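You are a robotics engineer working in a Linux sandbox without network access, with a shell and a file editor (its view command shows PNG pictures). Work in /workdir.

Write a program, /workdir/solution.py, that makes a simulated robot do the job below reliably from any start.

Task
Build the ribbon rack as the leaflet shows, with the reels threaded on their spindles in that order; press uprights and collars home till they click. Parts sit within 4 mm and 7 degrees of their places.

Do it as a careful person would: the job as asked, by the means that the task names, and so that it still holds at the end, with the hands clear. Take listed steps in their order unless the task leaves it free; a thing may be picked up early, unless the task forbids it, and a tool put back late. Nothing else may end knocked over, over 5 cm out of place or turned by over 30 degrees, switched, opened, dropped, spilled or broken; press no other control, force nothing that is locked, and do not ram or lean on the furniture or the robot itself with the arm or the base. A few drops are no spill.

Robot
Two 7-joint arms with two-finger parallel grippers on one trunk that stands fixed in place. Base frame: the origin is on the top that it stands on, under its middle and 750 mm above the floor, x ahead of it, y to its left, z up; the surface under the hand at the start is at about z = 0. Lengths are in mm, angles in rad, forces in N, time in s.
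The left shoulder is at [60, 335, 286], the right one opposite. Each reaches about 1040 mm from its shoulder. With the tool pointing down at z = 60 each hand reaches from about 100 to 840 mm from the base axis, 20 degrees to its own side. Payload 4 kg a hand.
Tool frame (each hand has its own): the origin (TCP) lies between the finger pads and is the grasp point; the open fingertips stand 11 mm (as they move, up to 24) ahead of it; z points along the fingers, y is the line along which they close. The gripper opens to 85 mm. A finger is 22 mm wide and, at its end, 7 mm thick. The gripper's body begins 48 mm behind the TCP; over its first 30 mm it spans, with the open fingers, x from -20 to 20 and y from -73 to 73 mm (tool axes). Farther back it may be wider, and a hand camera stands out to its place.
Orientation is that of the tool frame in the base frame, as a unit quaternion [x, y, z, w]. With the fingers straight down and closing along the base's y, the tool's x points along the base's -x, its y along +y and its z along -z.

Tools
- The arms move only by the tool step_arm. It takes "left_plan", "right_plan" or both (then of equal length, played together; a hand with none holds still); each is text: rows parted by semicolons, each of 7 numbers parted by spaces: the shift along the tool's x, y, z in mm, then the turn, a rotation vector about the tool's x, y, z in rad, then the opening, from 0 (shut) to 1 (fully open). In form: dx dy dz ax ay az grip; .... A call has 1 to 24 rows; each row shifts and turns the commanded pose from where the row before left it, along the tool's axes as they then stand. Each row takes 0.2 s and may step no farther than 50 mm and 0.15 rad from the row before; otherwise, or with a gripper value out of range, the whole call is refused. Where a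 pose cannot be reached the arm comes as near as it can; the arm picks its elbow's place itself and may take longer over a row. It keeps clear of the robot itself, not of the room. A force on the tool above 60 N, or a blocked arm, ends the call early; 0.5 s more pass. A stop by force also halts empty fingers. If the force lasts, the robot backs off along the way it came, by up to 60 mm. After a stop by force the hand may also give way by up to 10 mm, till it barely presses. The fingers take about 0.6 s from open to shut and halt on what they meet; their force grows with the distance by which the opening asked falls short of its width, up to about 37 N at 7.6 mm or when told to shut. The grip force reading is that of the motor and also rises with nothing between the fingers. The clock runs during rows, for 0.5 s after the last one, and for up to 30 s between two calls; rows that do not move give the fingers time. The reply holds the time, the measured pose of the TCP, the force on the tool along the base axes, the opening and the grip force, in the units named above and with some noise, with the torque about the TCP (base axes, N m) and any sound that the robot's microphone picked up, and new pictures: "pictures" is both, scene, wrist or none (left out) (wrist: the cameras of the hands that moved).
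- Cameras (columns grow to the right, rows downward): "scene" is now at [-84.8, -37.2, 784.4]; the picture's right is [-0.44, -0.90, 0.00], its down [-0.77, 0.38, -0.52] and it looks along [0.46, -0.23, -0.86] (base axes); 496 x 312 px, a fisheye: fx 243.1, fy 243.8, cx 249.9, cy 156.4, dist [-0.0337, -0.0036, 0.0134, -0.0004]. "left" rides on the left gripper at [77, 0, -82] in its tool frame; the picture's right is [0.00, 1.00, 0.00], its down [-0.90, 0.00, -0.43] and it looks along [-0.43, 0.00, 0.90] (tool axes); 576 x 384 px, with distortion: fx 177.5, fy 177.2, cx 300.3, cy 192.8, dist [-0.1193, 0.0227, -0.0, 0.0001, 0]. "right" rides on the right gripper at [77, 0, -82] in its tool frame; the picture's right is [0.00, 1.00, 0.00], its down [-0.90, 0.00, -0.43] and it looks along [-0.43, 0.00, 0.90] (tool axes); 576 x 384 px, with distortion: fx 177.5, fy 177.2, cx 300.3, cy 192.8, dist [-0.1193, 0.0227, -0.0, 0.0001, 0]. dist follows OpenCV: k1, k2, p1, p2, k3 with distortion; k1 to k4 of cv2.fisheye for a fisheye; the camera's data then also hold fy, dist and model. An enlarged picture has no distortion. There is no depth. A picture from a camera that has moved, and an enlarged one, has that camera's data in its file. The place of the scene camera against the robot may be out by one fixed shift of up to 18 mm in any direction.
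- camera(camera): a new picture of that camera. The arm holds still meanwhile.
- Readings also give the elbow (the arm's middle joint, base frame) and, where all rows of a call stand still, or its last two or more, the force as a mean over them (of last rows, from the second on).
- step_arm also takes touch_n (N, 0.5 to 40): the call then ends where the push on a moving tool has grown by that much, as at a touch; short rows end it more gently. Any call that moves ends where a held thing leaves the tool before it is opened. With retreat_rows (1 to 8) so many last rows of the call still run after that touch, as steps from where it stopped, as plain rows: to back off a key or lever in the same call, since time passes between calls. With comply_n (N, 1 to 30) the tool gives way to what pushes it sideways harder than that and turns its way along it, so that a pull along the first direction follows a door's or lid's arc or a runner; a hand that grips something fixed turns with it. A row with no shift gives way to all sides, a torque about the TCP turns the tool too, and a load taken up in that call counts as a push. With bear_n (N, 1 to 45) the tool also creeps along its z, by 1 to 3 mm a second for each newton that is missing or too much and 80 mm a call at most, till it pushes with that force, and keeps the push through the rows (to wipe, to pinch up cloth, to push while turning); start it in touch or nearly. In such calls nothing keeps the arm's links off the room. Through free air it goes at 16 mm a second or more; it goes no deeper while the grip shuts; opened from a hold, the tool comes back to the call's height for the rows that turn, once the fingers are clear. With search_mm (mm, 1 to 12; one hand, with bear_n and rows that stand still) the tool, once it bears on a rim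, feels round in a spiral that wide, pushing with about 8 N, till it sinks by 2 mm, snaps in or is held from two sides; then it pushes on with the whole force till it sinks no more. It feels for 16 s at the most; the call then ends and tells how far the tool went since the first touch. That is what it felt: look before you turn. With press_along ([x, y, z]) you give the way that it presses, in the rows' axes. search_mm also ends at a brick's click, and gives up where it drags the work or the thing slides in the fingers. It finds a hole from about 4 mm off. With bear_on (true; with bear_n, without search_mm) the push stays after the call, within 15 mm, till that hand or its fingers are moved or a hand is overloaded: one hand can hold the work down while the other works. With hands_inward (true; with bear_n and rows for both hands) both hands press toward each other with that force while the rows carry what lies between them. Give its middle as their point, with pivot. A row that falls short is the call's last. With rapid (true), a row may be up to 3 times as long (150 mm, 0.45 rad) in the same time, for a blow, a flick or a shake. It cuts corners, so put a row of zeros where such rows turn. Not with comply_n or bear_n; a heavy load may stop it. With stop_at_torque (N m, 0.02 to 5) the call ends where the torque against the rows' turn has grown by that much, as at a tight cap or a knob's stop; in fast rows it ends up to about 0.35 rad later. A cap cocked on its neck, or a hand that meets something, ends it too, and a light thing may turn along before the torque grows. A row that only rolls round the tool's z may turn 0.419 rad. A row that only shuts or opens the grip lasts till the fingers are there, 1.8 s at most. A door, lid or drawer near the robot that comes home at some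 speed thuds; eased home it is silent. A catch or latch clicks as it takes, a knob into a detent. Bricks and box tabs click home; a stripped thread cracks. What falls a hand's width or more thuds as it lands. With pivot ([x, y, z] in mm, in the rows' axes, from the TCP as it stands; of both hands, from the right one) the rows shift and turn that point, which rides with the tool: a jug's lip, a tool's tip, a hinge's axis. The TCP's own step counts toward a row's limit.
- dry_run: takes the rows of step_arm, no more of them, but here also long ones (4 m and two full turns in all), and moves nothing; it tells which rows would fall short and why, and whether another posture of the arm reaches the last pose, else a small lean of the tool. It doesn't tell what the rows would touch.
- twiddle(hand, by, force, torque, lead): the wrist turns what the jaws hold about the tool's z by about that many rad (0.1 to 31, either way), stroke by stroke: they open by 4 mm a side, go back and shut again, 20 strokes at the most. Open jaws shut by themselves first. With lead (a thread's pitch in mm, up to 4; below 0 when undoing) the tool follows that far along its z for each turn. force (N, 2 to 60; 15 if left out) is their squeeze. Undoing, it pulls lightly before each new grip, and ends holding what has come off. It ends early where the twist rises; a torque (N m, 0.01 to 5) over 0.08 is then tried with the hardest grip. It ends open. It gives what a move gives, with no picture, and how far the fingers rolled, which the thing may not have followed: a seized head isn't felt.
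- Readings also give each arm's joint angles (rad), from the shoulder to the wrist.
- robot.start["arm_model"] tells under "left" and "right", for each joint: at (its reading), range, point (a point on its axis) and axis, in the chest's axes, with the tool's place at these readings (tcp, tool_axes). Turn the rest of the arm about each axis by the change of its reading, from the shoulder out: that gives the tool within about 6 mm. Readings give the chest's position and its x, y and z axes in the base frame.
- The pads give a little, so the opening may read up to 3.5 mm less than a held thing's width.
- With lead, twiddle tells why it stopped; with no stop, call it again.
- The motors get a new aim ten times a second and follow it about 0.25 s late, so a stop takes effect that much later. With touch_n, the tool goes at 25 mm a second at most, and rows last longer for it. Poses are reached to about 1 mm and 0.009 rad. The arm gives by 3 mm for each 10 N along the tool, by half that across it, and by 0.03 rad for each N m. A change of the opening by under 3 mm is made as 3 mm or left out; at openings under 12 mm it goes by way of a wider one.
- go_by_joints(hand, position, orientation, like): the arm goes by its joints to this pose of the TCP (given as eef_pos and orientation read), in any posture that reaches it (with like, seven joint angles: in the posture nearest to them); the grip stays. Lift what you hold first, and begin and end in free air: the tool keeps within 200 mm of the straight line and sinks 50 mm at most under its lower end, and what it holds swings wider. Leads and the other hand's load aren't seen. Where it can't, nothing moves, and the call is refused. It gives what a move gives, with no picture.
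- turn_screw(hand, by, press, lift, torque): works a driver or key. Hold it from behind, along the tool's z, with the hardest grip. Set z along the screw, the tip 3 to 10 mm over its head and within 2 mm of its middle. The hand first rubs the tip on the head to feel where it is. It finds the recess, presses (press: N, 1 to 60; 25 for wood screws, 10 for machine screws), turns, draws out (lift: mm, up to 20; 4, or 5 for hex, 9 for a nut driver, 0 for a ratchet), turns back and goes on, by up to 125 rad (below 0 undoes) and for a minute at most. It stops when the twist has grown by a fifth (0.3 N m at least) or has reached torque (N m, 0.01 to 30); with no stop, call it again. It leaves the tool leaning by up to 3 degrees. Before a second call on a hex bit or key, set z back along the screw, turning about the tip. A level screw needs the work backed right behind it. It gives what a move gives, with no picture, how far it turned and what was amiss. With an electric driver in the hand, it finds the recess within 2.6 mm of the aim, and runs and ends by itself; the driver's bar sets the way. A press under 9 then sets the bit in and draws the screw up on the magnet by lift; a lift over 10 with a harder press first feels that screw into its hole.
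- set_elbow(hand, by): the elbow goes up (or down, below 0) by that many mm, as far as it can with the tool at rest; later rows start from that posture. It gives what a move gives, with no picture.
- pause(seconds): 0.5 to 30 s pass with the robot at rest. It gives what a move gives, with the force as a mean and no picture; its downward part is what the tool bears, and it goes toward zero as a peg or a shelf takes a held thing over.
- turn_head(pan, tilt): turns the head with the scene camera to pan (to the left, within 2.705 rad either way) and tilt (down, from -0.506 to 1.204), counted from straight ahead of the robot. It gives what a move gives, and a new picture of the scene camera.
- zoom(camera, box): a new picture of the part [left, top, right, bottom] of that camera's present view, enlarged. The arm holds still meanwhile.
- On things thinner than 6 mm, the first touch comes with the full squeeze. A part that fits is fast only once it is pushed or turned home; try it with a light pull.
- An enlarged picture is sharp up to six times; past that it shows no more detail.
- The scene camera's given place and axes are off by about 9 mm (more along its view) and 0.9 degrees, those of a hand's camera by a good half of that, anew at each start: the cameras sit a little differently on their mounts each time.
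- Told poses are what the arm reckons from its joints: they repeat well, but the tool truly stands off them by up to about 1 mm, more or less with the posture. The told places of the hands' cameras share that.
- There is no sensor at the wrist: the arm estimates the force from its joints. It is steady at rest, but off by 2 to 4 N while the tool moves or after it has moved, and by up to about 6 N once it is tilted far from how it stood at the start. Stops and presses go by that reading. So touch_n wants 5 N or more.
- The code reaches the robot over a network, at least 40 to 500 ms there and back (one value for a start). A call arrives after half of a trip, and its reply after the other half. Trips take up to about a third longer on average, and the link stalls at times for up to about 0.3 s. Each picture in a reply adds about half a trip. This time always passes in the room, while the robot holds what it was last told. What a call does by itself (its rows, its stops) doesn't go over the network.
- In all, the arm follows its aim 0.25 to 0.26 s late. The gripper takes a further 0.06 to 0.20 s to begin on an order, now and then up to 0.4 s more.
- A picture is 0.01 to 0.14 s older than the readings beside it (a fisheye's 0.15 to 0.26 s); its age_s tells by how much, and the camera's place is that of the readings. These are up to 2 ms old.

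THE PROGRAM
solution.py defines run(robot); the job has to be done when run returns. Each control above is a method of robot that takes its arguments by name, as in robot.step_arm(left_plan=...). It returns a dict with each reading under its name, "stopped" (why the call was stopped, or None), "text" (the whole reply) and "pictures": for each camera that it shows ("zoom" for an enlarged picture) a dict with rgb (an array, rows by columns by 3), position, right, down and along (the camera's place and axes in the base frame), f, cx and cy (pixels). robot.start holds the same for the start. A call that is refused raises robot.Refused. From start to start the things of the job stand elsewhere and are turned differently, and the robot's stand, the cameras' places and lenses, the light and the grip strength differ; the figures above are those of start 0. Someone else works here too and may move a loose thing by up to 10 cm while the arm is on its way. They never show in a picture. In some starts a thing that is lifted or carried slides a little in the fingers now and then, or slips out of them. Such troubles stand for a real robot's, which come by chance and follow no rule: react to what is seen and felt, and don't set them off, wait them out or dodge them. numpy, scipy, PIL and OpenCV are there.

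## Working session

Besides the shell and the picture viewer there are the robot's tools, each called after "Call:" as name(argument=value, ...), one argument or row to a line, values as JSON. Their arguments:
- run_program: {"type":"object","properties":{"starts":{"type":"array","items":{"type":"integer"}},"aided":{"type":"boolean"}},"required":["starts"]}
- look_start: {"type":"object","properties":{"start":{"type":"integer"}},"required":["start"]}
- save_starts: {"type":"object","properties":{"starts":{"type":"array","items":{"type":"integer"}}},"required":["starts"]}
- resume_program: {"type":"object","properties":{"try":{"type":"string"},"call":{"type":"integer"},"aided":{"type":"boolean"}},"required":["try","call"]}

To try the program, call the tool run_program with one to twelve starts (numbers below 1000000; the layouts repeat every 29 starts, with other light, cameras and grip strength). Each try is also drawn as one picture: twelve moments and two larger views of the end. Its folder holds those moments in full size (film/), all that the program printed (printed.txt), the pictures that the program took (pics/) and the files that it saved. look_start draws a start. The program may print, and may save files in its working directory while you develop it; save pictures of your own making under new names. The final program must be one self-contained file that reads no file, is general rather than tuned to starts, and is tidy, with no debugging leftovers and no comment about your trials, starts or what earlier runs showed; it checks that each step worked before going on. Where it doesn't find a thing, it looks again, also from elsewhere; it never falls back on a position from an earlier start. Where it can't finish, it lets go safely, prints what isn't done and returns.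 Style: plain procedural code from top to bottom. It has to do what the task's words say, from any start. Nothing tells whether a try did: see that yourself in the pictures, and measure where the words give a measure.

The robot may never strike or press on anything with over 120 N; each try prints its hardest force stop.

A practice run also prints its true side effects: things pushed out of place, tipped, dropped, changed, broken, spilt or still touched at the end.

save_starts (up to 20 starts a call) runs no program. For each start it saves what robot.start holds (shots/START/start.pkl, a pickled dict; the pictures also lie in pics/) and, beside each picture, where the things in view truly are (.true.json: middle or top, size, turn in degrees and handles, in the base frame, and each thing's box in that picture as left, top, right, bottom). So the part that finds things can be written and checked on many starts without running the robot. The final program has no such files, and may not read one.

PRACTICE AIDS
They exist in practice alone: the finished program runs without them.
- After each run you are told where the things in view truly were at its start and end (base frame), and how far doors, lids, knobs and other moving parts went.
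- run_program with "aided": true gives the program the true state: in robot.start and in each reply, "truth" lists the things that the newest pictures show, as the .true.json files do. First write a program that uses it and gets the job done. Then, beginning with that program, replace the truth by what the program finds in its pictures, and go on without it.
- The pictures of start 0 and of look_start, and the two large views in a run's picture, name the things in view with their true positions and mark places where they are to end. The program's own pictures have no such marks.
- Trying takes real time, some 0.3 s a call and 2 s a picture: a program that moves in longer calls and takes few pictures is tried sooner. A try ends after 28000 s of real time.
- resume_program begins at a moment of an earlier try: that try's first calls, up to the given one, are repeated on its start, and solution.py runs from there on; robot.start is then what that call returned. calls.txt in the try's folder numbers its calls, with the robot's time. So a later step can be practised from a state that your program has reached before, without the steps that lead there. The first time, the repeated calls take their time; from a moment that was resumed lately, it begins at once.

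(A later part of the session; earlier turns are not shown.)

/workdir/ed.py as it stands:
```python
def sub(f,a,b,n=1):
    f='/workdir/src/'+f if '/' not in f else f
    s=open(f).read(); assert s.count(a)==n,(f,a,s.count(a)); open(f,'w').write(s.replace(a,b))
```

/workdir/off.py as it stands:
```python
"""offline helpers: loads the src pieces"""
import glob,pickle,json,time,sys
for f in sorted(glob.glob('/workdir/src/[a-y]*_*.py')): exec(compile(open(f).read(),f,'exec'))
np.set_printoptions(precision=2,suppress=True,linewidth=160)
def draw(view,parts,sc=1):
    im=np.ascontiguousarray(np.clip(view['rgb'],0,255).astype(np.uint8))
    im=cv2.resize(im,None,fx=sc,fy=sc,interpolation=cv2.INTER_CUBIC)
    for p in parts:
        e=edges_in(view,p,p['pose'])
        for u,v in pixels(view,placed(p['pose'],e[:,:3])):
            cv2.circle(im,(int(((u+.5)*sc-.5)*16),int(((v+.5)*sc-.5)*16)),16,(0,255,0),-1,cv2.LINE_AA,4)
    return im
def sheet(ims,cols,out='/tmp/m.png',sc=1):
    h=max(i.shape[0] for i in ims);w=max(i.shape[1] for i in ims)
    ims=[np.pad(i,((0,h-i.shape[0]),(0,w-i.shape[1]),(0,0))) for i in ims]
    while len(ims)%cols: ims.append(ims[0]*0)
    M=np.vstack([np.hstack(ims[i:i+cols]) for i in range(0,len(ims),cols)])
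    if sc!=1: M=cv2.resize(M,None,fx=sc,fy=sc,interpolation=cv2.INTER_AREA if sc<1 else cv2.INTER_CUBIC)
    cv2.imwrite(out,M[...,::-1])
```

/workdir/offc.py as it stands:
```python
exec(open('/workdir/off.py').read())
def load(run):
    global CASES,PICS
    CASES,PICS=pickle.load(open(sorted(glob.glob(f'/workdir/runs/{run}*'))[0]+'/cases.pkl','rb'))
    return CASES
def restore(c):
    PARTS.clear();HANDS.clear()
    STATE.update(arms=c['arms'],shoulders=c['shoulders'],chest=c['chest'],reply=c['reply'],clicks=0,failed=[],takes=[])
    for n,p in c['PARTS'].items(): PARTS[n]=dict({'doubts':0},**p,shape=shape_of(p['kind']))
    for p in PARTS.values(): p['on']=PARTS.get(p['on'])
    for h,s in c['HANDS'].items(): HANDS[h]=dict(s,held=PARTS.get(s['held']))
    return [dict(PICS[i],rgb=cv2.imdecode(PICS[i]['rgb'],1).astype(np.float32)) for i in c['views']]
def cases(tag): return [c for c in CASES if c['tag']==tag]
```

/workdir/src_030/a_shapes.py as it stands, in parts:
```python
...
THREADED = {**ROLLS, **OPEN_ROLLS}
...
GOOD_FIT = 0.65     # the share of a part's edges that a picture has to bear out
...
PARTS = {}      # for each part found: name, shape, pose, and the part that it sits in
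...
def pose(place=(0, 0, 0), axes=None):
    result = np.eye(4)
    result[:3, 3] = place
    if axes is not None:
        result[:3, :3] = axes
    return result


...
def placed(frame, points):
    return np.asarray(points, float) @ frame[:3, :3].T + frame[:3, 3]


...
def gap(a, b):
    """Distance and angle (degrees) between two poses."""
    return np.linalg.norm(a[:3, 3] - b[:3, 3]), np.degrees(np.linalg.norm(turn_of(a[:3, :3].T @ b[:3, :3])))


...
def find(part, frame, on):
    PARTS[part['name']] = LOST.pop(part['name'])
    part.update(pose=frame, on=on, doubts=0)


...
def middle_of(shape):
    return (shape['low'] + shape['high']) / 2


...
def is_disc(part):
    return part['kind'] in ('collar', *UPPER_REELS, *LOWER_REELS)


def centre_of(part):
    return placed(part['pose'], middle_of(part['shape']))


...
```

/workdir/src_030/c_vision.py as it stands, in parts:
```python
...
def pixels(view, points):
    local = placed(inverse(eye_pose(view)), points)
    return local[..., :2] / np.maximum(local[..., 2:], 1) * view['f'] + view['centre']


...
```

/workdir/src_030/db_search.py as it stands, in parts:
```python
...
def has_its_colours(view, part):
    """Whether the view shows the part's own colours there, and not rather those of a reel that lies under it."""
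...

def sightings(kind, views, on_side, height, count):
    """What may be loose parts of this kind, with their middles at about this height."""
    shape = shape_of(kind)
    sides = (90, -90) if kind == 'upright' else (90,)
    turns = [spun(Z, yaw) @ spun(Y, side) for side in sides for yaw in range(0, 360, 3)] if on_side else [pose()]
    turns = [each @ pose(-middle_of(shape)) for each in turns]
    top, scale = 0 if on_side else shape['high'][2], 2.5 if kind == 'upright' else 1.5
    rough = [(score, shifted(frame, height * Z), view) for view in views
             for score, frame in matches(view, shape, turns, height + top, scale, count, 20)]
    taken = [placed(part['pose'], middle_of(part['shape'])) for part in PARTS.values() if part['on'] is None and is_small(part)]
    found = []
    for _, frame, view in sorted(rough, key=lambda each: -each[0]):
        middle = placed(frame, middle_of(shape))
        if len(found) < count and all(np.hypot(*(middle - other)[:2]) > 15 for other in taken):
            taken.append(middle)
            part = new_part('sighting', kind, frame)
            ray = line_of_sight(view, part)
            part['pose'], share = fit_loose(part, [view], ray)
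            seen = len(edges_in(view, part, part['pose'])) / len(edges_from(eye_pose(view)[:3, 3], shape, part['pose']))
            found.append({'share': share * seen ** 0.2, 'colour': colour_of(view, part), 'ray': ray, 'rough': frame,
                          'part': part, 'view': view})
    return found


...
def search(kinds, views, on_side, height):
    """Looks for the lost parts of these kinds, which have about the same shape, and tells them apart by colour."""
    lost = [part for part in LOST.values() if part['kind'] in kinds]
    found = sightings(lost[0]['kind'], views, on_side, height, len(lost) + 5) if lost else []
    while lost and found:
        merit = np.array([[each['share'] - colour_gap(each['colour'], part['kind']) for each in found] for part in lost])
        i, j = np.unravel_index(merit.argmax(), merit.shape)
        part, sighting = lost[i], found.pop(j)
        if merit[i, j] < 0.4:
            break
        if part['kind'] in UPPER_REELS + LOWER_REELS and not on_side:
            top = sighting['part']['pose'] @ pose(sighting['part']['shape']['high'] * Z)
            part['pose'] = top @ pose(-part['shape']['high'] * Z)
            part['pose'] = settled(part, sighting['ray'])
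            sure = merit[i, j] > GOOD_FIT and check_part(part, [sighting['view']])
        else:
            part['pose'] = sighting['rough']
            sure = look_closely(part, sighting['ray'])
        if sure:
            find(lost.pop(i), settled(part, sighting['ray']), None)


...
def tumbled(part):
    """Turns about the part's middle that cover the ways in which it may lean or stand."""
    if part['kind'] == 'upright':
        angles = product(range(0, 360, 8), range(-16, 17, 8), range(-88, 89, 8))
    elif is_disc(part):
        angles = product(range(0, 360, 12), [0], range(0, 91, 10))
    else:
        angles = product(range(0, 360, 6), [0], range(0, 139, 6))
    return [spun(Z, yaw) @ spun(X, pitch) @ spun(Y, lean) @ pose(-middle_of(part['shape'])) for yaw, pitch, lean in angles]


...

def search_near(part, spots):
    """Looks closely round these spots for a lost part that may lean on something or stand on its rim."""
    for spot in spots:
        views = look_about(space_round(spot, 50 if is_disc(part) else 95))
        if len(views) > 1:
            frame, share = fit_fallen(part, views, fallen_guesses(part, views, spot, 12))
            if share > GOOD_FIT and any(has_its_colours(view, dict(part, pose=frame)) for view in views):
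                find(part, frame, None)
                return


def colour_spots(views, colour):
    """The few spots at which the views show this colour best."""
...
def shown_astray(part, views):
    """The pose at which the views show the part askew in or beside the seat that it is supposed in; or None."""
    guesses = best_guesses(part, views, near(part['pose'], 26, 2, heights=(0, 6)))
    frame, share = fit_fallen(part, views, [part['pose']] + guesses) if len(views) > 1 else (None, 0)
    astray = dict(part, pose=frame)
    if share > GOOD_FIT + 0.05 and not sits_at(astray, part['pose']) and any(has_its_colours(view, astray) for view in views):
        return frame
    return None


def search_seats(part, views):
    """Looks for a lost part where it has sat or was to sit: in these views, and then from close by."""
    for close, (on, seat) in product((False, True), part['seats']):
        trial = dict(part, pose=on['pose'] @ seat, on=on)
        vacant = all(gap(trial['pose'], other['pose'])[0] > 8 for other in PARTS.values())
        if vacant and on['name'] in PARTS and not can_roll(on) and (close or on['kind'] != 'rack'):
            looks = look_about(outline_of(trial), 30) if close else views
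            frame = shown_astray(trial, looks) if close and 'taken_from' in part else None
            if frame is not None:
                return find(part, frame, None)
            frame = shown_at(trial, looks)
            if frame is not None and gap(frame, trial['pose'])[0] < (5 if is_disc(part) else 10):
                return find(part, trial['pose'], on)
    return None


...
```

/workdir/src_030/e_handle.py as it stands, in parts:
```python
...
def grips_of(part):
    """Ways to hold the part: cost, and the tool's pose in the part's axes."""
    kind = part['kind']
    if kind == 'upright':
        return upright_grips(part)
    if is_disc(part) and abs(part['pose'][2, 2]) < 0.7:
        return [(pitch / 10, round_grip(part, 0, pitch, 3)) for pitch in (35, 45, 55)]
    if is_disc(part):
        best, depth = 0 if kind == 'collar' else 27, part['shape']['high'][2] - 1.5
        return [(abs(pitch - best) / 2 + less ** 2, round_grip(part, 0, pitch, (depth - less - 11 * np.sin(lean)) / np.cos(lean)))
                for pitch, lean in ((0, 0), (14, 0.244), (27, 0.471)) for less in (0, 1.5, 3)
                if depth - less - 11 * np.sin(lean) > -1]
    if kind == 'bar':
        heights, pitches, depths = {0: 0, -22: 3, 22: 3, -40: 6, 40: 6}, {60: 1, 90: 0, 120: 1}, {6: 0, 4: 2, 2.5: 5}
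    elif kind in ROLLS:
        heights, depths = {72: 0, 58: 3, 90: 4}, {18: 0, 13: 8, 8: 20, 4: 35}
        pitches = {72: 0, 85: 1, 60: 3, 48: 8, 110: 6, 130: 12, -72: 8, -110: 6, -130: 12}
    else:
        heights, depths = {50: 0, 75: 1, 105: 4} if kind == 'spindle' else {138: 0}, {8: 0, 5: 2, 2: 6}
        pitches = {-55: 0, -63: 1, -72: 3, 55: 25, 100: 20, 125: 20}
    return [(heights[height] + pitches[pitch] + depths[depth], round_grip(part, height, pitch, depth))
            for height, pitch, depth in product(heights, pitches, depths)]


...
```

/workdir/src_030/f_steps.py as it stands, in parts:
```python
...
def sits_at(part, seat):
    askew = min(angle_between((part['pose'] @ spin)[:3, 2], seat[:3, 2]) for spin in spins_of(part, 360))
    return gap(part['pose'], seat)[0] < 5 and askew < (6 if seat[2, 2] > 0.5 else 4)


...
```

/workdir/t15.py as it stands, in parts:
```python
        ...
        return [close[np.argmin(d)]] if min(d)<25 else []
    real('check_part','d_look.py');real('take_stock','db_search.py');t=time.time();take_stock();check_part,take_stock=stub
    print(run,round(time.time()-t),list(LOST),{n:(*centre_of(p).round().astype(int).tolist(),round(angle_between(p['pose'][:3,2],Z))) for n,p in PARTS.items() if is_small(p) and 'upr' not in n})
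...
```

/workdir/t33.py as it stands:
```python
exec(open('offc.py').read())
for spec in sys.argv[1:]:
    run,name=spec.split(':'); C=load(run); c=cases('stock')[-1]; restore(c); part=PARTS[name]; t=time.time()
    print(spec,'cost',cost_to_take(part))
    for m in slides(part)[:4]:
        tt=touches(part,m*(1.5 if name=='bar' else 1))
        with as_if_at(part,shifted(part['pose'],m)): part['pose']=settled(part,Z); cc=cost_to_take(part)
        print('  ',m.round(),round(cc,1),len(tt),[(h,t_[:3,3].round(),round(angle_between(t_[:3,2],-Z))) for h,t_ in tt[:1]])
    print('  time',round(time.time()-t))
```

Call:
run_program(
  starts=[1,4,7,9,11,15,20,26],
)

```text
start 1: the program ran to its end; ended at 1462 s after 789 calls; force stops 0; side effects: reel blue on the floor; picture: runs/030_start1/film.png
truly, at the start (base frame, mm): ribbon rack base middle [478.0, -55.0, 12.0], turned 81.0 degrees; reel spindle middle [601.0, -211.0, 18.0], turned -49.0 degrees; narrow ribbon reel middle [465.0, 199.0, 18.0], turned 106.0 degrees; narrow ribbon reel middle [642.0, 308.0, 18.0], turned -160.0 degrees; narrow ribbon reel middle [540.0, 124.0, 18.0], turned 90.0 degrees; narrow ribbon reel middle [449.0, 305.0, 18.0], turned -20.0 degrees; narrow ribbon reel middle [681.0, 207.0, 15.0], turned 7.0 degrees; reel spindle middle [480.0, -215.0, 84.0], turned 90.0 degrees; wide ribbon reel middle [402.0, 110.0, 18.0], turned -49.0 degrees; wide ribbon reel middle [540.0, 296.0, 21.0], turned 90.0 degrees; wide ribbon reel middle [678.0, 27.0, 13.0], turned 55.0 degrees; wide ribbon reel middle [540.0, 210.0, 21.0], turned 90.0 degrees; guide bar middle [596.0, -323.0, 16.0], turned -79.0 degrees; rack upright middle [483.0, -405.0, 69.0], turned 90.0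 degrees; rack upright middle [483.0, -345.0, 69.0], turned 90.0 degrees; spindle collar middle [714.0, -328.0, 5.0], turned 168.0 degrees
truly, at the end (base frame, mm): ribbon rack base middle [477.0, -54.0, 12.0], turned 80.0 degrees; reel spindle middle [649.0, -165.0, 11.0], turned 45.0 degrees; narrow ribbon reel middle [479.0, -276.0, 40.0], turned 104.0 degrees; narrow ribbon reel middle [479.0, -276.0, 60.0], turned 58.0 degrees; narrow ribbon reel middle [479.0, -277.0, 80.0], turned 88.0 degrees; narrow ribbon reel middle [481.0, -276.0, 100.0], turned -22.0 degrees; narrow ribbon reel middle [1292.0, -965.0, -723.0], turned 118.0 degrees; reel spindle middle [480.0, -276.0, 84.0], turned 91.0 degrees; wide ribbon reel middle [402.0, 110.0, 18.0], turned -49.0 degrees; wide ribbon reel middle [540.0, 296.0, 21.0], turned 90.0 degrees; wide ribbon reel middle [678.0, 27.0, 13.0], turned 55.0 degrees; wide ribbon reel middle [540.0, 210.0, 21.0], turned 90.0 degrees; guide bar middle [596.0, -324.0, 16.0], turned -79.0 degrees; rack upright middle [465.0, -119.0, 72.0], turned 80.0 degrees; rack upright middle [487.0, 11.0, 72.0], turned 80.0 degrees; spindle collar middle [714.0, -328.0, 5.0], turned 168.0 degrees
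test drop spindle 2 [ 479. -255.  110.]
test drop orange [ 481. -152.  159.]
Looking again: the orange slipped out.
test drop blue [563. -21. 115.]
Looking again: the blue slipped out.
Looking again: the blue is not to be seen.
Looking again: the blue is not to be seen.
Looking again: the blue is not to be seen.
Looking again: the blue is not to be seen.
Looking again: the blue is not to be seen.
Looking again: the blue is not to be seen.
Looking again: the blue is not to be seen.
Looking again: the blue is not to be seen.
Stopped, because the blue is not to be seen. Not done: threading and laying in the upper roll, threading and laying in the lower roll, laying in the bar, the last look.
cpu 205

start 4: the program ran to its end; ended at 1450 s after 770 calls; force stops 0; side effects: none; picture: runs/030_start4/film.png
truly, at the start (base frame, mm): ribbon rack base middle [507.0, -52.0, 12.0], turned 81.0 degrees; reel spindle middle [407.0, -461.0, 11.0], turned 80.0 degrees; narrow ribbon reel middle [454.0, 210.0, 18.0], turned 90.0 degrees; narrow ribbon reel middle [648.0, 315.0, 18.0], turned -64.0 degrees; narrow ribbon reel middle [552.0, 171.0, 18.0], turned -77.0 degrees; narrow ribbon reel middle [454.0, 296.0, 18.0], turned 90.0 degrees; narrow ribbon reel middle [664.0, 187.0, 18.0], turned 11.0 degrees; reel spindle middle [480.0, -215.0, 84.0], turned 90.0 degrees; wide ribbon reel middle [394.0, 126.0, 17.0], turned -16.0 degrees; wide ribbon reel middle [540.0, 296.0, 21.0], turned 90.0 degrees; wide ribbon reel middle [668.0, 25.0, 13.0], turned -136.0 degrees; wide ribbon reel middle [381.0, 267.0, 13.0], turned 2.0 degrees; guide bar middle [606.0, -334.0, 19.0], turned 110.0 degrees; rack upright middle [483.0, -405.0, 69.0], turned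 90.0 degrees; rack upright middle [483.0, -345.0, 69.0], turned 90.0 degrees; spindle collar middle [570.0, -280.0, 13.0], turned 90.0 degrees
truly, at the end (base frame, mm): ribbon rack base middle [506.0, -52.0, 12.0], turned 81.0 degrees; reel spindle middle [461.0, -369.0, 26.0], turned -18.0 degrees; narrow ribbon reel middle [449.0, -86.0, 118.0], turned -8.0 degrees; narrow ribbon reel middle [452.0, -66.0, 118.0], turned -8.0 degrees; narrow ribbon reel middle [455.0, -46.0, 118.0], turned -8.0 degrees; narrow ribbon reel middle [458.0, -26.0, 118.0], turned 172.0 degrees; narrow ribbon reel middle [461.0, -5.0, 118.0], turned -8.0 degrees; reel spindle middle [455.0, -43.0, 119.0], turned -8.0 degrees; wide ribbon reel middle [394.0, 126.0, 17.0], turned -16.0 degrees; wide ribbon reel middle [540.0, 296.0, 21.0], turned 90.0 degrees; wide ribbon reel middle [668.0, 25.0, 13.0], turned -136.0 degrees; wide ribbon reel middle [381.0, 267.0, 13.0], turned 2.0 degrees; guide bar middle [650.0, -408.0, 12.0], turned 52.0 degrees; rack upright middle [496.0, -117.0, 72.0], turned 81.0 degrees; rack upright middle [516.0, 13.0, 72.0], turned 81.0 degrees; spindle collar middle [650.0, -290.0, 13.0], turned 102.0 degrees
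test drop upright 2 [ 484. -352.  276.]
Looking again: the upright 2 slipped out.
test drop bar [ 646. -405.   72.]
Looking again: the bar slipped out.
test drop collar 1 [ 596. -284.   43.]
Looking again: the collar 1 slipped out.
Looking again: there is no way to get the upright 2 to its place.
test drop yellow [552. 171. 140.]
Looking again: the yellow slipped out.
test drop spindle 1 [ 467. -298.  155.]
Looking again: the spindle 1 slipped out.
Looking again: the spindle 1 cannot be taken.
Looking again: the spindle 1 cannot be taken.
Looking again: the spindle 1 cannot be taken.
Looking again: the spindle 1 cannot be taken.
Looking again: the spindle 1 cannot be taken.
Looking again: the spindle 1 cannot be taken.
Looking again: the spindle 1 cannot be taken.
Looking again: the spindle 1 cannot be taken.
Stopped, because the spindle 1 cannot be taken. Not done: threading and laying in the lower roll, laying in the bar, the last look.
cpu 209

start 7: the program ran to its end; ended at 1823 s after 954 calls; force stops 0; side effects: none; picture: runs/030_start7/film.png
truly, at the start (base frame, mm): ribbon rack base middle [467.0, -95.0, 12.0], turned 83.0 degrees; reel spindle middle [595.0, -422.0, 19.0], turned 33.0 degrees; narrow ribbon reel middle [454.0, 160.0, 18.0], turned 90.0 degrees; narrow ribbon reel middle [707.0, 254.0, 10.0], turned 139.0 degrees; narrow ribbon reel middle [540.0, 74.0, 18.0], turned 90.0 degrees; narrow ribbon reel middle [411.0, 249.0, 17.0], turned -47.0 degrees; narrow ribbon reel middle [705.0, 146.0, 10.0], turned 77.0 degrees; reel spindle middle [480.0, -265.0, 84.0], turned 90.0 degrees; wide ribbon reel middle [432.0, 74.0, 21.0], turned -126.0 degrees; wide ribbon reel middle [548.0, 258.0, 21.0], turned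 37.0 degrees; wide ribbon reel middle [678.0, -178.0, 13.0], turned 172.0 degrees; wide ribbon reel middle [613.0, 152.0, 21.0], turned -114.0 degrees; guide bar middle [650.0, -360.0, 24.0], turned 90.0 degrees; rack upright middle [483.0, -455.0, 69.0], turned 90.0 degrees; rack upright middle [483.0, -395.0, 69.0], turned 90.0 degrees; spindle collar middle [704.0, -409.0, 5.0], turned -6.0 degrees
truly, at the end (base frame, mm): ribbon rack base middle [467.0, -95.0, 12.0], turned 84.0 degrees; reel spindle middle [478.0, -96.0, 69.0], turned 174.0 degrees; narrow ribbon reel middle [410.0, -131.0, 118.0], turned -6.0 degrees; narrow ribbon reel middle [412.0, -111.0, 118.0], turned 174.0 degrees; narrow ribbon reel middle [415.0, -90.0, 118.0], turned -6.0 degrees; narrow ribbon reel middle [417.0, -70.0, 118.0], turned -6.0 degrees; narrow ribbon reel middle [419.0, -50.0, 118.0], turned -7.0 degrees; reel spindle middle [415.0, -88.0, 119.0], turned -6.0 degrees; wide ribbon reel middle [474.0, -135.0, 68.0], turned 174.0 degrees; wide ribbon reel middle [477.0, -110.0, 68.0], turned -6.0 degrees; wide ribbon reel middle [480.0, -85.0, 68.0], turned 174.0 degrees; wide ribbon reel middle [483.0, -60.0, 68.0], turned 174.0 degrees; guide bar middle [524.0, -102.0, 50.0], turned 83.0 degrees; rack upright middle [459.0, -160.0, 72.0], turned 84.0 degrees; rack upright middle [473.0, -29.0, 72.0], turned 84.0 degrees; spindle collar middle [421.0, -35.0, 119.0], turned -6.0 degrees
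test drop spindle 2 [ 480. -286.  111.]
test drop collar 2 [ 469. -363.  196.]
Looking again: the collar 2 slipped out.
Looking again: the collar 2 is not to be seen.
Looking again: the collar 2 is not to be seen.
Looking again: the collar 2 is not to be seen.
Looking again: the collar 2 is not to be seen.
Looking again: the collar 2 is not to be seen.
Looking again: the collar 2 is not to be seen.
test drop lower roll [493. -98. 157.]
Looking again: the lower roll slipped out.
The rack is built.
cpu 190

start 9: the program ran to its end; ended at 1571 s after 715 calls; force stops 0; side effects: none; picture: runs/030_start9/film.png
truly, at the start (base frame, mm): ribbon rack base middle [512.0, -105.0, 12.0], turned 99.0 degrees; reel spindle middle [701.0, -370.0, 13.0], turned 96.0 degrees; narrow ribbon reel middle [454.0, 160.0, 18.0], turned 90.0 degrees; narrow ribbon reel middle [626.0, 246.0, 18.0], turned 90.0 degrees; narrow ribbon reel middle [540.0, 74.0, 18.0], turned 90.0 degrees; narrow ribbon reel middle [454.0, 246.0, 18.0], turned 90.0 degrees; narrow ribbon reel middle [711.0, 150.0, 10.0], turned -179.0 degrees; reel spindle middle [484.0, -268.0, 84.0], turned 87.0 degrees; wide ribbon reel middle [388.0, 71.0, 16.0], turned 110.0 degrees; wide ribbon reel middle [526.0, 183.0, 21.0], turned 176.0 degrees; wide ribbon reel middle [688.0, -58.0, 13.0], turned -59.0 degrees; wide ribbon reel middle [607.0, 160.0, 21.0], turned -83.0 degrees; guide bar middle [653.0, -449.0, 13.0], turned 27.0 degrees; rack upright middle [478.0, -458.0, 69.0], turned 87.0 degrees; rack upright middle [481.0, -398.0, 69.0], turned 87.0 degrees; spindle collar middle [606.0, -407.0, 13.0], turned -80.0 degrees
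truly, at the end (base frame, mm): ribbon rack base middle [511.0, -104.0, 12.0], turned 99.0 degrees; reel spindle middle [702.0, -370.0, 13.0], turned 96.0 degrees; narrow ribbon reel middle [481.0, -329.0, 40.0], turned 135.0 degrees; narrow ribbon reel middle [481.0, -328.0, 60.0], turned 101.0 degrees; narrow ribbon reel middle [481.0, -328.0, 80.0], turned 88.0 degrees; narrow ribbon reel middle [483.0, -329.0, 100.0], turned 86.0 degrees; narrow ribbon reel middle [482.0, -329.0, 120.0], turned 176.0 degrees; reel spindle middle [482.0, -328.0, 84.0], turned 88.0 degrees; wide ribbon reel middle [388.0, 71.0, 16.0], turned 110.0 degrees; wide ribbon reel middle [526.0, 183.0, 21.0], turned 176.0 degrees; wide ribbon reel middle [688.0, -58.0, 13.0], turned -59.0 degrees; wide ribbon reel middle [607.0, 160.0, 21.0], turned -83.0 degrees; guide bar middle [653.0, -450.0, 13.0], turned 27.0 degrees; rack upright middle [521.0, -169.0, 72.0], turned 99.0 degrees; rack upright middle [501.0, -39.0, 72.0], turned 99.0 degrees; spindle collar middle [488.0, -370.0, 21.0], turned 110.0 degrees
test drop collar 1 [ 488. -367.  171.]
Looking again: the collar 1 slipped out.
test drop collar 2 [ 556. -291.  171.]
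Looking again: the collar 2 slipped out.
Looking again: the collar 1 cannot be taken.
Looking again: the collar 1 cannot be taken.
Looking again: the collar 1 cannot be taken.
Looking again: the collar 1 cannot be taken.
Looking again: the collar 1 cannot be taken.
Looking again: the collar 1 cannot be taken.
Looking again: the collar 1 cannot be taken.
Stopped, because the collar 1 cannot be taken. Not done: threading and laying in the upper roll, threading and laying in the lower roll, laying in the bar, the last look.
cpu 264

start 11: the program ran to its end; ended at 1552 s after 798 calls; force stops 0; side effects: none; picture: runs/030_start11/film.png
truly, at the start (base frame, mm): ribbon rack base middle [380.0, -51.0, 12.0], turned 143.0 degrees; reel spindle middle [601.0, -400.0, 14.0], turned -141.0 degrees; narrow ribbon reel middle [173.0, 116.0, 18.0], turned 135.0 degrees; narrow ribbon reel middle [338.0, 312.0, 10.0], turned 48.0 degrees; narrow ribbon reel middle [294.0, 116.0, 18.0], turned 135.0 degrees; narrow ribbon reel middle [112.0, 177.0, 18.0], turned 135.0 degrees; narrow ribbon reel middle [294.0, 238.0, 18.0], turned 135.0 degrees; reel spindle middle [491.0, -166.0, 84.0], turned 135.0 degrees; wide ribbon reel middle [202.0, -18.0, 13.0], turned -42.0 degrees; wide ribbon reel middle [173.0, 238.0, 21.0], turned 135.0 degrees; wide ribbon reel middle [502.0, 77.0, 13.0], turned 101.0 degrees; wide ribbon reel middle [233.0, 177.0, 21.0], turned 135.0 degrees; guide bar middle [679.0, -113.0, 24.0], turned 135.0 degrees; rack upright middle [628.0, -298.0, 69.0], turned 135.0 degrees; rack upright middle [585.0, -256.0, 69.0], turned 135.0 degrees; spindle collar middle [755.0, -204.0, 13.0], turned 167.0 degrees
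truly, at the end (base frame, mm): ribbon rack base middle [380.0, -51.0, 12.0], turned 143.0 degrees; reel spindle middle [387.0, -42.0, 69.0], turned -127.0 degrees; narrow ribbon reel middle [383.0, -117.0, 118.0], turned -127.0 degrees; narrow ribbon reel middle [367.0, -105.0, 118.0], turned 53.0 degrees; narrow ribbon reel middle [350.0, -93.0, 118.0], turned -127.0 degrees; narrow ribbon reel middle [334.0, -80.0, 118.0], turned 53.0 degrees; narrow ribbon reel middle [318.0, -68.0, 118.0], turned 53.0 degrees; reel spindle middle [349.0, -91.0, 119.0], turned -127.0 degrees; wide ribbon reel middle [419.0, -67.0, 68.0], turned 53.0 degrees; wide ribbon reel middle [398.0, -51.0, 68.0], turned -127.0 degrees; wide ribbon reel middle [378.0, -36.0, 68.0], turned -127.0 degrees; wide ribbon reel middle [358.0, -21.0, 68.0], turned 53.0 degrees; guide bar middle [414.0, -4.0, 50.0], turned 143.0 degrees; rack upright middle [432.0, -91.0, 72.0], turned 143.0 degrees; rack upright middle [327.0, -11.0, 72.0], turned 143.0 degrees; spindle collar middle [344.0, -10.0, 69.0], turned -128.0 degrees
test drop upright 2 [430. -92. 158.]
Looking again: the upright 2 slipped out.
Looking again: the upright 2 did not click.
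test drop orange [387. 191. 177.]
Looking again: the orange slipped out.
test drop yellow [293. 117. 176.]
Looking again: the yellow slipped out.
Looking again: the fingers missed the green.
test drop spindle 1 [ 595. -383.  107.]
Looking again: the spindle 1 slipped out.
test drop teal [232. 180. 124.]
Looking again: the teal slipped out.
Looking again: there is no way to carry the lower roll.
The rack is built.
cpu 159

start 15: the program ran to its end; ended at 950 s after 491 calls; force stops 0; side effects: none; picture: runs/030_start15/film.png
truly, at the start (base frame, mm): ribbon rack base middle [475.0, -39.0, 12.0], turned 97.0 degrees; reel spindle middle [597.0, -317.0, 19.0], turned -27.0 degrees; narrow ribbon reel middle [386.0, 225.0, 10.0], turned -148.0 degrees; narrow ribbon reel middle [632.0, 297.0, 18.0], turned 91.0 degrees; narrow ribbon reel middle [548.0, 124.0, 18.0], turned 91.0 degrees; narrow ribbon reel middle [417.0, 313.0, 17.0], turned -46.0 degrees; narrow ribbon reel middle [687.0, 214.0, 15.0], turned 140.0 degrees; reel spindle middle [480.0, -215.0, 84.0], turned 90.0 degrees; wide ribbon reel middle [407.0, 113.0, 18.0], turned -178.0 degrees; wide ribbon reel middle [546.0, 296.0, 21.0], turned 91.0 degrees; wide ribbon reel middle [633.0, -99.0, 13.0], turned -167.0 degrees; wide ribbon reel middle [594.0, 205.0, 21.0], turned 151.0 degrees; guide bar middle [709.0, -373.0, 8.0], turned -80.0 degrees; rack upright middle [483.0, -405.0, 69.0], turned 90.0 degrees; rack upright middle [483.0, -345.0, 69.0], turned 90.0 degrees; spindle collar middle [618.0, -416.0, 13.0], turned -86.0 degrees
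truly, at the end (base frame, mm): ribbon rack base middle [475.0, -38.0, 12.0], turned 97.0 degrees; reel spindle middle [486.0, -36.0, 69.0], turned 7.0 degrees; narrow ribbon reel middle [429.0, -87.0, 118.0], turned 7.0 degrees; narrow ribbon reel middle [426.0, -66.0, 118.0], turned -173.0 degrees; narrow ribbon reel middle [424.0, -46.0, 118.0], turned -173.0 degrees; narrow ribbon reel middle [421.0, -25.0, 118.0], turned 7.0 degrees; narrow ribbon reel middle [419.0, -6.0, 118.0], turned -173.0 degrees; reel spindle middle [424.0, -44.0, 119.0], turned -173.0 degrees; wide ribbon reel middle [491.0, -76.0, 68.0], turned -173.0 degrees; wide ribbon reel middle [488.0, -52.0, 68.0], turned 7.0 degrees; wide ribbon reel middle [485.0, -26.0, 68.0], turned 7.0 degrees; wide ribbon reel middle [482.0, -1.0, 68.0], turned 7.0 degrees; guide bar middle [532.0, -31.0, 50.0], turned -83.0 degrees; rack upright middle [482.0, -104.0, 72.0], turned 97.0 degrees; rack upright middle [466.0, 27.0, 72.0], turned 97.0 degrees; spindle collar middle [480.0, 17.0, 69.0], turned -173.0 degrees
The rack is built.
cpu 92

start 20: the program ran to its end; ended at 1288 s after 681 calls; force stops 0; side effects: none; picture: runs/030_start20/film.png
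truly, at the start (base frame, mm): ribbon rack base middle [488.0, -46.0, 12.0], turned 85.0 degrees; reel spindle middle [596.0, -317.0, 19.0], turned 64.0 degrees; narrow ribbon reel middle [405.0, 218.0, 16.0], turned 100.0 degrees; narrow ribbon reel middle [626.0, 296.0, 18.0], turned 90.0 degrees; narrow ribbon reel middle [540.0, 124.0, 18.0], turned 90.0 degrees; narrow ribbon reel middle [433.0, 300.0, 18.0], turned -73.0 degrees; narrow ribbon reel middle [707.0, 216.0, 10.0], turned -111.0 degrees; reel spindle middle [480.0, -215.0, 84.0], turned 90.0 degrees; wide ribbon reel middle [411.0, 144.0, 20.0], turned 84.0 degrees; wide ribbon reel middle [540.0, 296.0, 21.0], turned 90.0 degrees; wide ribbon reel middle [677.0, -29.0, 13.0], turned -126.0 degrees; wide ribbon reel middle [572.0, 220.0, 21.0], turned 101.0 degrees; guide bar middle [674.0, -347.0, 12.0], turned -60.0 degrees; rack upright middle [483.0, -405.0, 69.0], turned 90.0 degrees; rack upright middle [483.0, -345.0, 69.0], turned 90.0 degrees; spindle collar middle [570.0, -280.0, 13.0], turned 90.0 degrees
truly, at the end (base frame, mm): ribbon rack base middle [487.0, -46.0, 12.0], turned 86.0 degrees; reel spindle middle [499.0, -46.0, 69.0], turned 176.0 degrees; narrow ribbon reel middle [434.0, -83.0, 118.0], turned 176.0 degrees; narrow ribbon reel middle [435.0, -63.0, 118.0], turned 176.0 degrees; narrow ribbon reel middle [436.0, -43.0, 118.0], turned 176.0 degrees; narrow ribbon reel middle [438.0, -23.0, 118.0], turned -4.0 degrees; narrow ribbon reel middle [439.0, -3.0, 118.0], turned -4.0 degrees; reel spindle middle [436.0, -41.0, 119.0], turned 176.0 degrees; wide ribbon reel middle [496.0, -87.0, 68.0], turned -4.0 degrees; wide ribbon reel middle [497.0, -61.0, 68.0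], turned -4.0 degrees; wide ribbon reel middle [501.0, -10.0, 68.0], turned -4.0 degrees; guide bar middle [545.0, -48.0, 50.0], turned 86.0 degrees; rack upright middle [482.0, -111.0, 72.0], turned 86.0 degrees; rack upright middle [491.0, 20.0, 72.0], turned 86.0 degrees; spindle collar middle [502.0, 8.0, 69.0], turned -4.0 degrees; spindle collar middle [440.0, 12.0, 119.0], turned 176.0 degrees
test drop spindle 1 [ 575. -414.   50.]
Looking again: the spindle 1 slipped out.
test drop upper roll [ 469. -221.  211.]
Looking again: the upper roll slipped out.
test drop lower roll [ 491. -217.  177.]
Looking again: the lower roll slipped out.
The rack is built.
cpu 148

start 26: the program ran to its end; ended at 1625 s after 723 calls; force stops 0; side effects: none; picture: runs/030_start26/film.png
truly, at the start (base frame, mm): ribbon rack base middle [501.0, -87.0, 12.0], turned 95.0 degrees; reel spindle middle [480.0, -325.0, 84.0], turned 90.0 degrees; narrow ribbon reel middle [396.0, 166.0, 15.0], turned -49.0 degrees; narrow ribbon reel middle [626.0, 246.0, 18.0], turned 90.0 degrees; narrow ribbon reel middle [540.0, 74.0, 18.0], turned 90.0 degrees; narrow ribbon reel middle [454.0, 246.0, 18.0], turned 90.0 degrees; narrow ribbon reel middle [654.0, 168.0, 18.0], turned 4.0 degrees; reel spindle middle [480.0, -265.0, 84.0], turned 90.0 degrees; wide ribbon reel middle [396.0, 67.0, 17.0], turned 3.0 degrees; wide ribbon reel middle [540.0, 246.0, 21.0], turned 90.0 degrees; wide ribbon reel middle [702.0, -90.0, 13.0], turned 4.0 degrees; wide ribbon reel middle [540.0, 160.0, 21.0], turned 90.0 degrees; guide bar middle [608.0, -429.0, 14.0], turned 97.0 degrees; rack upright middle [483.0, -455.0, 69.0], turned 90.0 degrees; rack upright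 middle [483.0, -395.0, 69.0], turned 90.0 degrees; spindle collar middle [664.0, -365.0, 13.0], turned -32.0 degrees
truly, at the end (base frame, mm): ribbon rack base middle [501.0, -86.0, 12.0], turned 95.0 degrees; reel spindle middle [450.0, -90.0, 119.0], turned 5.0 degrees; narrow ribbon reel middle [454.0, -133.0, 118.0], turned 5.0 degrees; narrow ribbon reel middle [452.0, -112.0, 118.0], turned 5.0 degrees; narrow ribbon reel middle [450.0, -92.0, 118.0], turned 5.0 degrees; narrow ribbon reel middle [448.0, -71.0, 118.0], turned -175.0 degrees; narrow ribbon reel middle [446.0, -51.0, 118.0], turned 5.0 degrees; reel spindle middle [512.0, -85.0, 69.0], turned 5.0 degrees; wide ribbon reel middle [515.0, -125.0, 68.0], turned -175.0 degrees; wide ribbon reel middle [514.0, -100.0, 68.0], turned -175.0 degrees; wide ribbon reel middle [509.0, -49.0, 68.0], turned 5.0 degrees; guide bar middle [559.0, -80.0, 50.0], turned 96.0 degrees; rack upright middle [506.0, -152.0, 72.0], turned 95.0 degrees; rack upright middle [494.0, -20.0, 72.0], turned 95.0 degrees; spindle collar middle [445.0, -36.0, 119.0], turned 5.0 degrees; spindle collar middle [507.0, -31.0, 69.0], turned -175.0 degrees
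test drop upright 2 [ 483. -456.  159.]
Looking again: the upright 2 slipped out.
test drop yellow [ 472. -245.  174.]
Looking again: the yellow slipped out.
test drop teal [539. 161. 107.]
Looking again: the teal slipped out.
test drop lower roll [ 522. -204.  196.]
Looking again: the lower roll slipped out.
The rack is built.
cpu 148
```

```bash
cd /workdir; grep "stock" runs/030_start4/log.txt | tail -1 | cut -c1-700; grep "stock" runs/030_start9/log.txt | tail -1 | cut -c1-900;  grep "stock" runs/030_start7/log.txt | cut -c1-60; timeout 560 python3 t33.py "030_start4:spindle 1" "030_start9:collar 1"; python3 - <<'E'
import cv2,glob,numpy as np
ims=[cv2.imread(sorted(glob.glob(f'/workdir/runs/{r}/film/*'))[-1]) for r in ('030_start4','030_start9')]
print([i.shape for i in ims], sorted(glob.glob('/workdir/runs/030_start4/film/*'))[-3:])
cv2.imwrite('/tmp/m.png',np.hstack(ims))
E
```

```text
[766 t1435.6] stock 416 LOST [] {'teal': ([381.0, 266.0, 13.0], 0), 'pink': ([540.0, 295.0, 21.0], 0), 'purple': ([394.0, 126.0, 17.0], 9), 'white': ([668.0, 25.0, 12.0], 0), 'bar': ([649.0, -408.0, 12.0], 90), 'collar 1': ([650.0, -289.0, 13.0], 0), 'upper roll': ([455.0, -43.0, 119.0], 90), 'spindle 1': ([461.0, -369.0, 25.0], 90)}
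[713 t1562.3] stock 321 LOST [] {'spindle 2': ([481.0, -329.0, 83.0], 1), 'blue': ([481.0, -329.0, 120.0], 1), 'red': ([481.0, -330.0, 40.0], 1), 'purple': ([389.0, 72.0, 17.0], 10), 'pink': ([526.0, 184.0, 20.0], 0), 'teal': ([608.0, 161.0, 20.0], 0), 'green': ([481.0, -329.0, 100.0], 1), 'orange': ([481.0, -329.0, 60.0], 1), 'white': ([688.0, -58.0, 13.0], 0), 'yellow': ([481.0, -329.0, 80.0], 1), 'bar': ([653.0, -450.0, 13.0], 92), 'collar 1': ([555.0, -291.0, 13.0], 0), 'collar 2': ([555.0, -291.0, 13.0], 1), 'spindle 1': ([700.0, -372.0, 18.0], 101)}
[88 t193.4] stock 38 LOST [] {'upright 1': ([483.0, -395.0, 
[496 t982.4] stock 142 LOST ['collar 2'] {'bar': ([650.0, -3
[555 t1100.8] stock 157 LOST ['collar 2'] {'bar': ([650.0, -
[613 t1206.0] stock 174 LOST ['collar 2'] {'bar': ([650.0, -
[667 t1300.2] stock 191 LOST ['collar 2'] {'bar': ([650.0, -
[722 t1397.7] stock 208 LOST ['collar 2'] {'bar': ([650.0, -
[776 t1487.9] stock 223 LOST ['collar 2'] {'bar': ([650.0, -
[828 t1579.6] stock 239 LOST [] {'bar': ([650.0, -360.0, 25.
[912 t1741.6] stock 262 LOST [] {'bar': ([650.0, -361.0, 25.
[952 t1817.4] stock 277 LOST [] {'bar': ([524.0, -102.0, 50.
030_start4:spindle 1 cost inf
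  time 1
030_start9:collar 1 cost inf
  time 0
[(400, 640, 3), (400, 640, 3)] ['/workdir/runs/030_start4/film/09_1048s.png', '/workdir/runs/030_start4/film/10_1241s.png', '/workdir/runs/030_start4/film/11_1450s.png']
```

View /tmp/m.png

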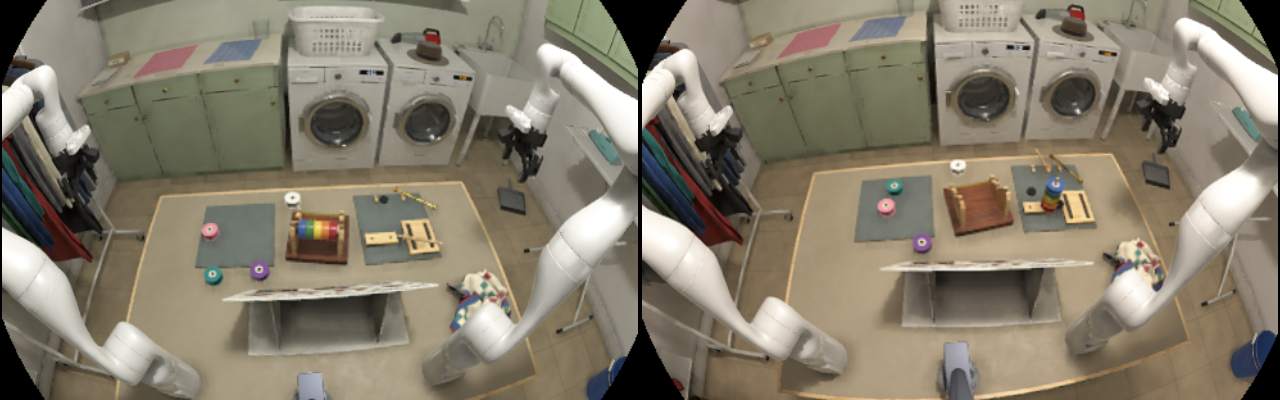

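```bash
cd /workdir; grep "stock 239" runs/030_start7/log.txt | grep -o "'collar 2.\{40\}"; grep "collar 2" runs/030_start7/log.txt | grep "fit" | awk -F'[][ ]' '$2>440 && $2<830' | grep -v "rest" | sed 's/ d\[.* at / /' | cut -c1-100; python3 - <<'E'
exec(open('/tmp/e3.py').read())
sub('e_handle.py',"pitches = {-55: 0, -63: 1, -72: 3, 55: 25, 100: 20, 125: 20}","pitches = {-55: 0, -63: 1, -72: 3, -85: 14, 55: 25, 90: 20, 105: 20, 125: 20}")
sub('db_search.py','''def sightings(''','''def is_vacant(part, frame):
    """Whether no known part lies where this one would at that pose."""
    middle = placed(frame, middle_of(part['shape']))
    return all(np.linalg.norm(centre_of(other) - middle) > 8 for other in PARTS.values() if is_disc(other) == is_disc(part))


def sightings(''')
sub('db_search.py',"""        if sure:
            find(lost""","""        if sure and is_vacant(part, part['pose']):
            find(lost""")
sub('db_search.py',"""            if share > GOOD_FIT and any(has_its_colours(view, dict(part, pose=frame)) for view in views):
                find(part, frame, None)""","""            if share > GOOD_FIT and may_be_at(part, frame, views):
                find(part, frame, None)""")
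sub('db_search.py',"""    astray = dict(part, pose=frame)
    if share > GOOD_FIT + 0.05 and not sits_at(astray, part['pose']) and any(has_its_colours(view, astray) for view in views):
""","""    if share > GOOD_FIT + 0.05 and not sits_at(dict(part, pose=frame), part['pose']) and may_be_at(part, frame, views):
""")
sub('db_search.py','''def search_near(''','''def may_be_at(part, frame, views):
    return is_vacant(part, frame) and any(has_its_colours(view, dict(part, pose=frame)) for view in views)


def search_near(''')
sub('db_search.py',"""        vacant = all(gap(trial['pose'], other['pose'])[0] > 8 for other in PARTS.values())
        if vacant and on['name']""","""        if is_vacant(part, trial['pose']) and on['name']""")
sub('db_search.py',"""        if is_disc(part):
            search_near(part, colour_spots(views, part['kind']))
        elif part['kind'] not in THREADED and 'taken_from' in part:
            search_near(part, [part['last_seen']])
""","""        spots = [part['last_seen']] if 'taken_from' in part and part['kind'] not in THREADED else []
        search_near(part, colour_spots(views, part['kind']) + spots if is_disc(part) else spots)
""")
E
timeout 560 python3 t33.py "030_start4:spindle 1"; grep -n "def look_round" -A22 src/da_survey.py
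```

```text
[472 t929.5] fit 114 k135 c472 fallen collar collar 2 0.23 [ 459.3 -345.8  138.8]
[478 t939.0] fit 118 k139 c478 fallen collar collar 2 0.39 [ 454.1 -275.5   51. ]
[486 t958.9] fit 119 k140 c486 fallen collar collar 2 0.43 [ 524.  -479.6   46.6]
[496 t982.4] fit 120 k141 c496 fallen collar collar 2 0.41 [648.7 217.2  49.4]
[532 t1046.2] fit 127 k150 c532 fallen collar collar 2 0.27 [ 459.2 -346.6  135.9]
[539 t1056.9] fit 131 k154 c539 fallen collar collar 2 0.38 [ 471.4 -293.4   74.2]
[547 t1076.0] fit 132 k155 c547 fallen collar collar 2 0.44 [659.5 223.3   6.1]
[555 t1100.8] fit 133 k156 c555 fallen collar collar 2 0.54 [659.2  56.1   6.6]
[589 t1162.2] fit 142 k167 c589 fallen collar collar 2 0.27 [ 465.7 -346.9  133.7]
[597 t1173.2] fit 146 k171 c597 fallen collar collar 2 0.35 [ 499.5 -282.9   54.2]
[603 t1183.5] fit 147 k172 c603 fallen collar collar 2 0.46 [ 470.1 -391.2   45.9]
[613 t1206.0] fit 148 k173 c613 fallen collar collar 2 0.43 [468.8   4.5  72.2]
[647 t1267.4] fit 157 k184 c647 fallen collar collar 2 0.27 [ 465.5 -346.6  133.6]
[654 t1278.4] fit 161 k188 c654 fallen collar collar 2 0.48 [ 645.  -298.    63.1]
[661 t1290.3] fit 162 k189 c661 fallen collar collar 2 0.41 [ 522.4 -387.1   65. ]
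[667 t1300.2] fit 163 k190 c667 fallen collar collar 2 0.42 [ 498.  -283.8   13.1]
[695 t1342.2] fit 172 k201 c695 fallen collar collar 2 0.27 [ 465.6 -346.6  133.9]
[701 t1352.1] fit 176 k205 c701 fallen collar collar 2 0.42 [ 454.3 -275.5   50.7]
[711 t1372.9] fit 177 k206 c711 fallen collar collar 2 0.42 [648.1 212.   50.9]
[722 t1397.7] fit 178 k207 c722 fallen collar collar 2 0.42 [ 525.3 -479.4   42.4]
[757 t1457.3] fit 185 k216 c757 fallen collar collar 2 0.27 [ 459.5 -346.5  135.9]
[763 t1466.6] fit 189 k220 c763 fallen collar collar 2 0.38 [ 493.9 -285.7   32. ]
[769 t1476.6] fit 190 k221 c769 fallen collar collar 2 0.45 [ 472.8 -389.5   53.3]
[776 t1487.9] fit 191 k222 c776 fallen collar collar 2 0.45 [ 644.7 -351.7   37.3]
[815 t1559.3] fit 200 k233 c815 fallen collar collar 2 0.27 [ 465.2 -346.7  134.3]
[821 t1568.7] fit 204 k237 c821 fallen collar collar 2 0.36 [ 498.3 -277.7   64.3]
[828 t1579.6] fit 205 k238 c828 fallen collar collar 2 0.77 [ 437.2 -408.6   26.6]
030_start4:spindle 1 cost 26.841480932171756
  time 2
116:def look_round(again):
117-    """Pictures of the bench; each time again from other places, and also of its far corners if a part is missing."""
118-    x, y = ((0, 0), (70, 40), (-70, -40), (-20, 70))[again % 4]
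119-    spots = [(-360, 0), (-160, 0), (110, 0), (300, 0)]
120-    spots = [(-380, 200), *spots, (380, 200)] if again and LOST else spots
121-    spots = [bench_axes() @ pose((along + x, back + y, 0)) for along, back in spots]
122-    if gap(HANDS['left']['aim'], bench_axes())[0] < gap(HANDS['right']['aim'], bench_axes())[0]:
123-        spots.reverse()
124-    return [view for spot in spots for view in look_down(spot, [tile(spot, y, 430, 286) for y in (-110, 110)])]
```

```bash
cd /workdir; cat > t37.py <<'E'
exec(open('offc.py').read())
ims=[]
for run,k,p in (('030_start7',1,(437,-408.6,26)),('030_start9',1,(488,-370,21))):
    C=load(run)
    for c in cases('round')[k:k+2]:
        views=restore(c)
        for v in views:
            u=pixels(v,np.array([p],float))[0]
            if 0<u[0]<v['rgb'].shape[1] and 0<u[1]<v['rgb'].shape[0]:
                im=cv2.getRectSubPix(np.clip(v['rgb'],0,255).astype(np.uint8),(110,110),tuple(u)); ims.append(cv2.resize(im,None,fx=2,fy=2))
        print(run,[(round(s['share'],2),centre_of(s['part']).round().tolist()) for s in sightings('collar',views,False,11,6)])
        print('   spots',[s.round().tolist() for s in colour_spots(views,'collar')])
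sheet(ims,6)
E
python3 t37.py
```

```text
030_start7 [(0.54, [181.0, -638.0, 16.0]), (0.55, [295.0, -598.0, 9.0]), (0.46, [526.0, 609.0, 11.0]), (0.57, [209.0, -607.0, 5.0]), (0.56, [199.0, -481.0, 12.0]), (0.56, [259.0, -583.0, 32.0])]
   spots [[443.0, -291.0, 30.0], [566.0, -464.0, 30.0], [604.0, 254.0, 30.0]]
030_start7 [(0.6, [193.0, -516.0, 41.0]), (0.58, [201.0, -597.0, 3.0]), (0.62, [308.0, -584.0, 27.0]), (0.46, [249.0, -640.0, 21.0]), (0.54, [193.0, -477.0, 3.0]), (0.52, [178.0, -620.0, 40.0])]
   spots [[511.0, -311.0, 30.0], [636.0, 262.0, 30.0], [638.0, 48.0, 30.0]]
030_start9 [(0.69, [643.0, -373.0, 21.0]), (0.46, [183.0, -629.0, 32.0]), (0.5, [295.0, -593.0, 4.0]), (0.63, [208.0, -603.0, 10.0]), (0.57, [198.0, -480.0, 6.0]), (0.56, [184.0, -508.0, 20.0])]
   spots [[438.0, -309.0, 30.0], [556.0, -467.0, 30.0], [468.0, -365.0, 30.0]]
030_start9 [(0.83, [555.0, -292.0, 20.0]), (0.62, [309.0, -585.0, 4.0]), (0.56, [192.0, -513.0, 41.0]), (0.68, [636.0, -371.0, 40.0]), (0.6, [203.0, -592.0, 7.0]), (0.51, [196.0, -474.0, 8.0])]
   spots [[555.0, -273.0, 30.0], [556.0, -308.0, 30.0], [503.0, -364.0, 30.0]]
```

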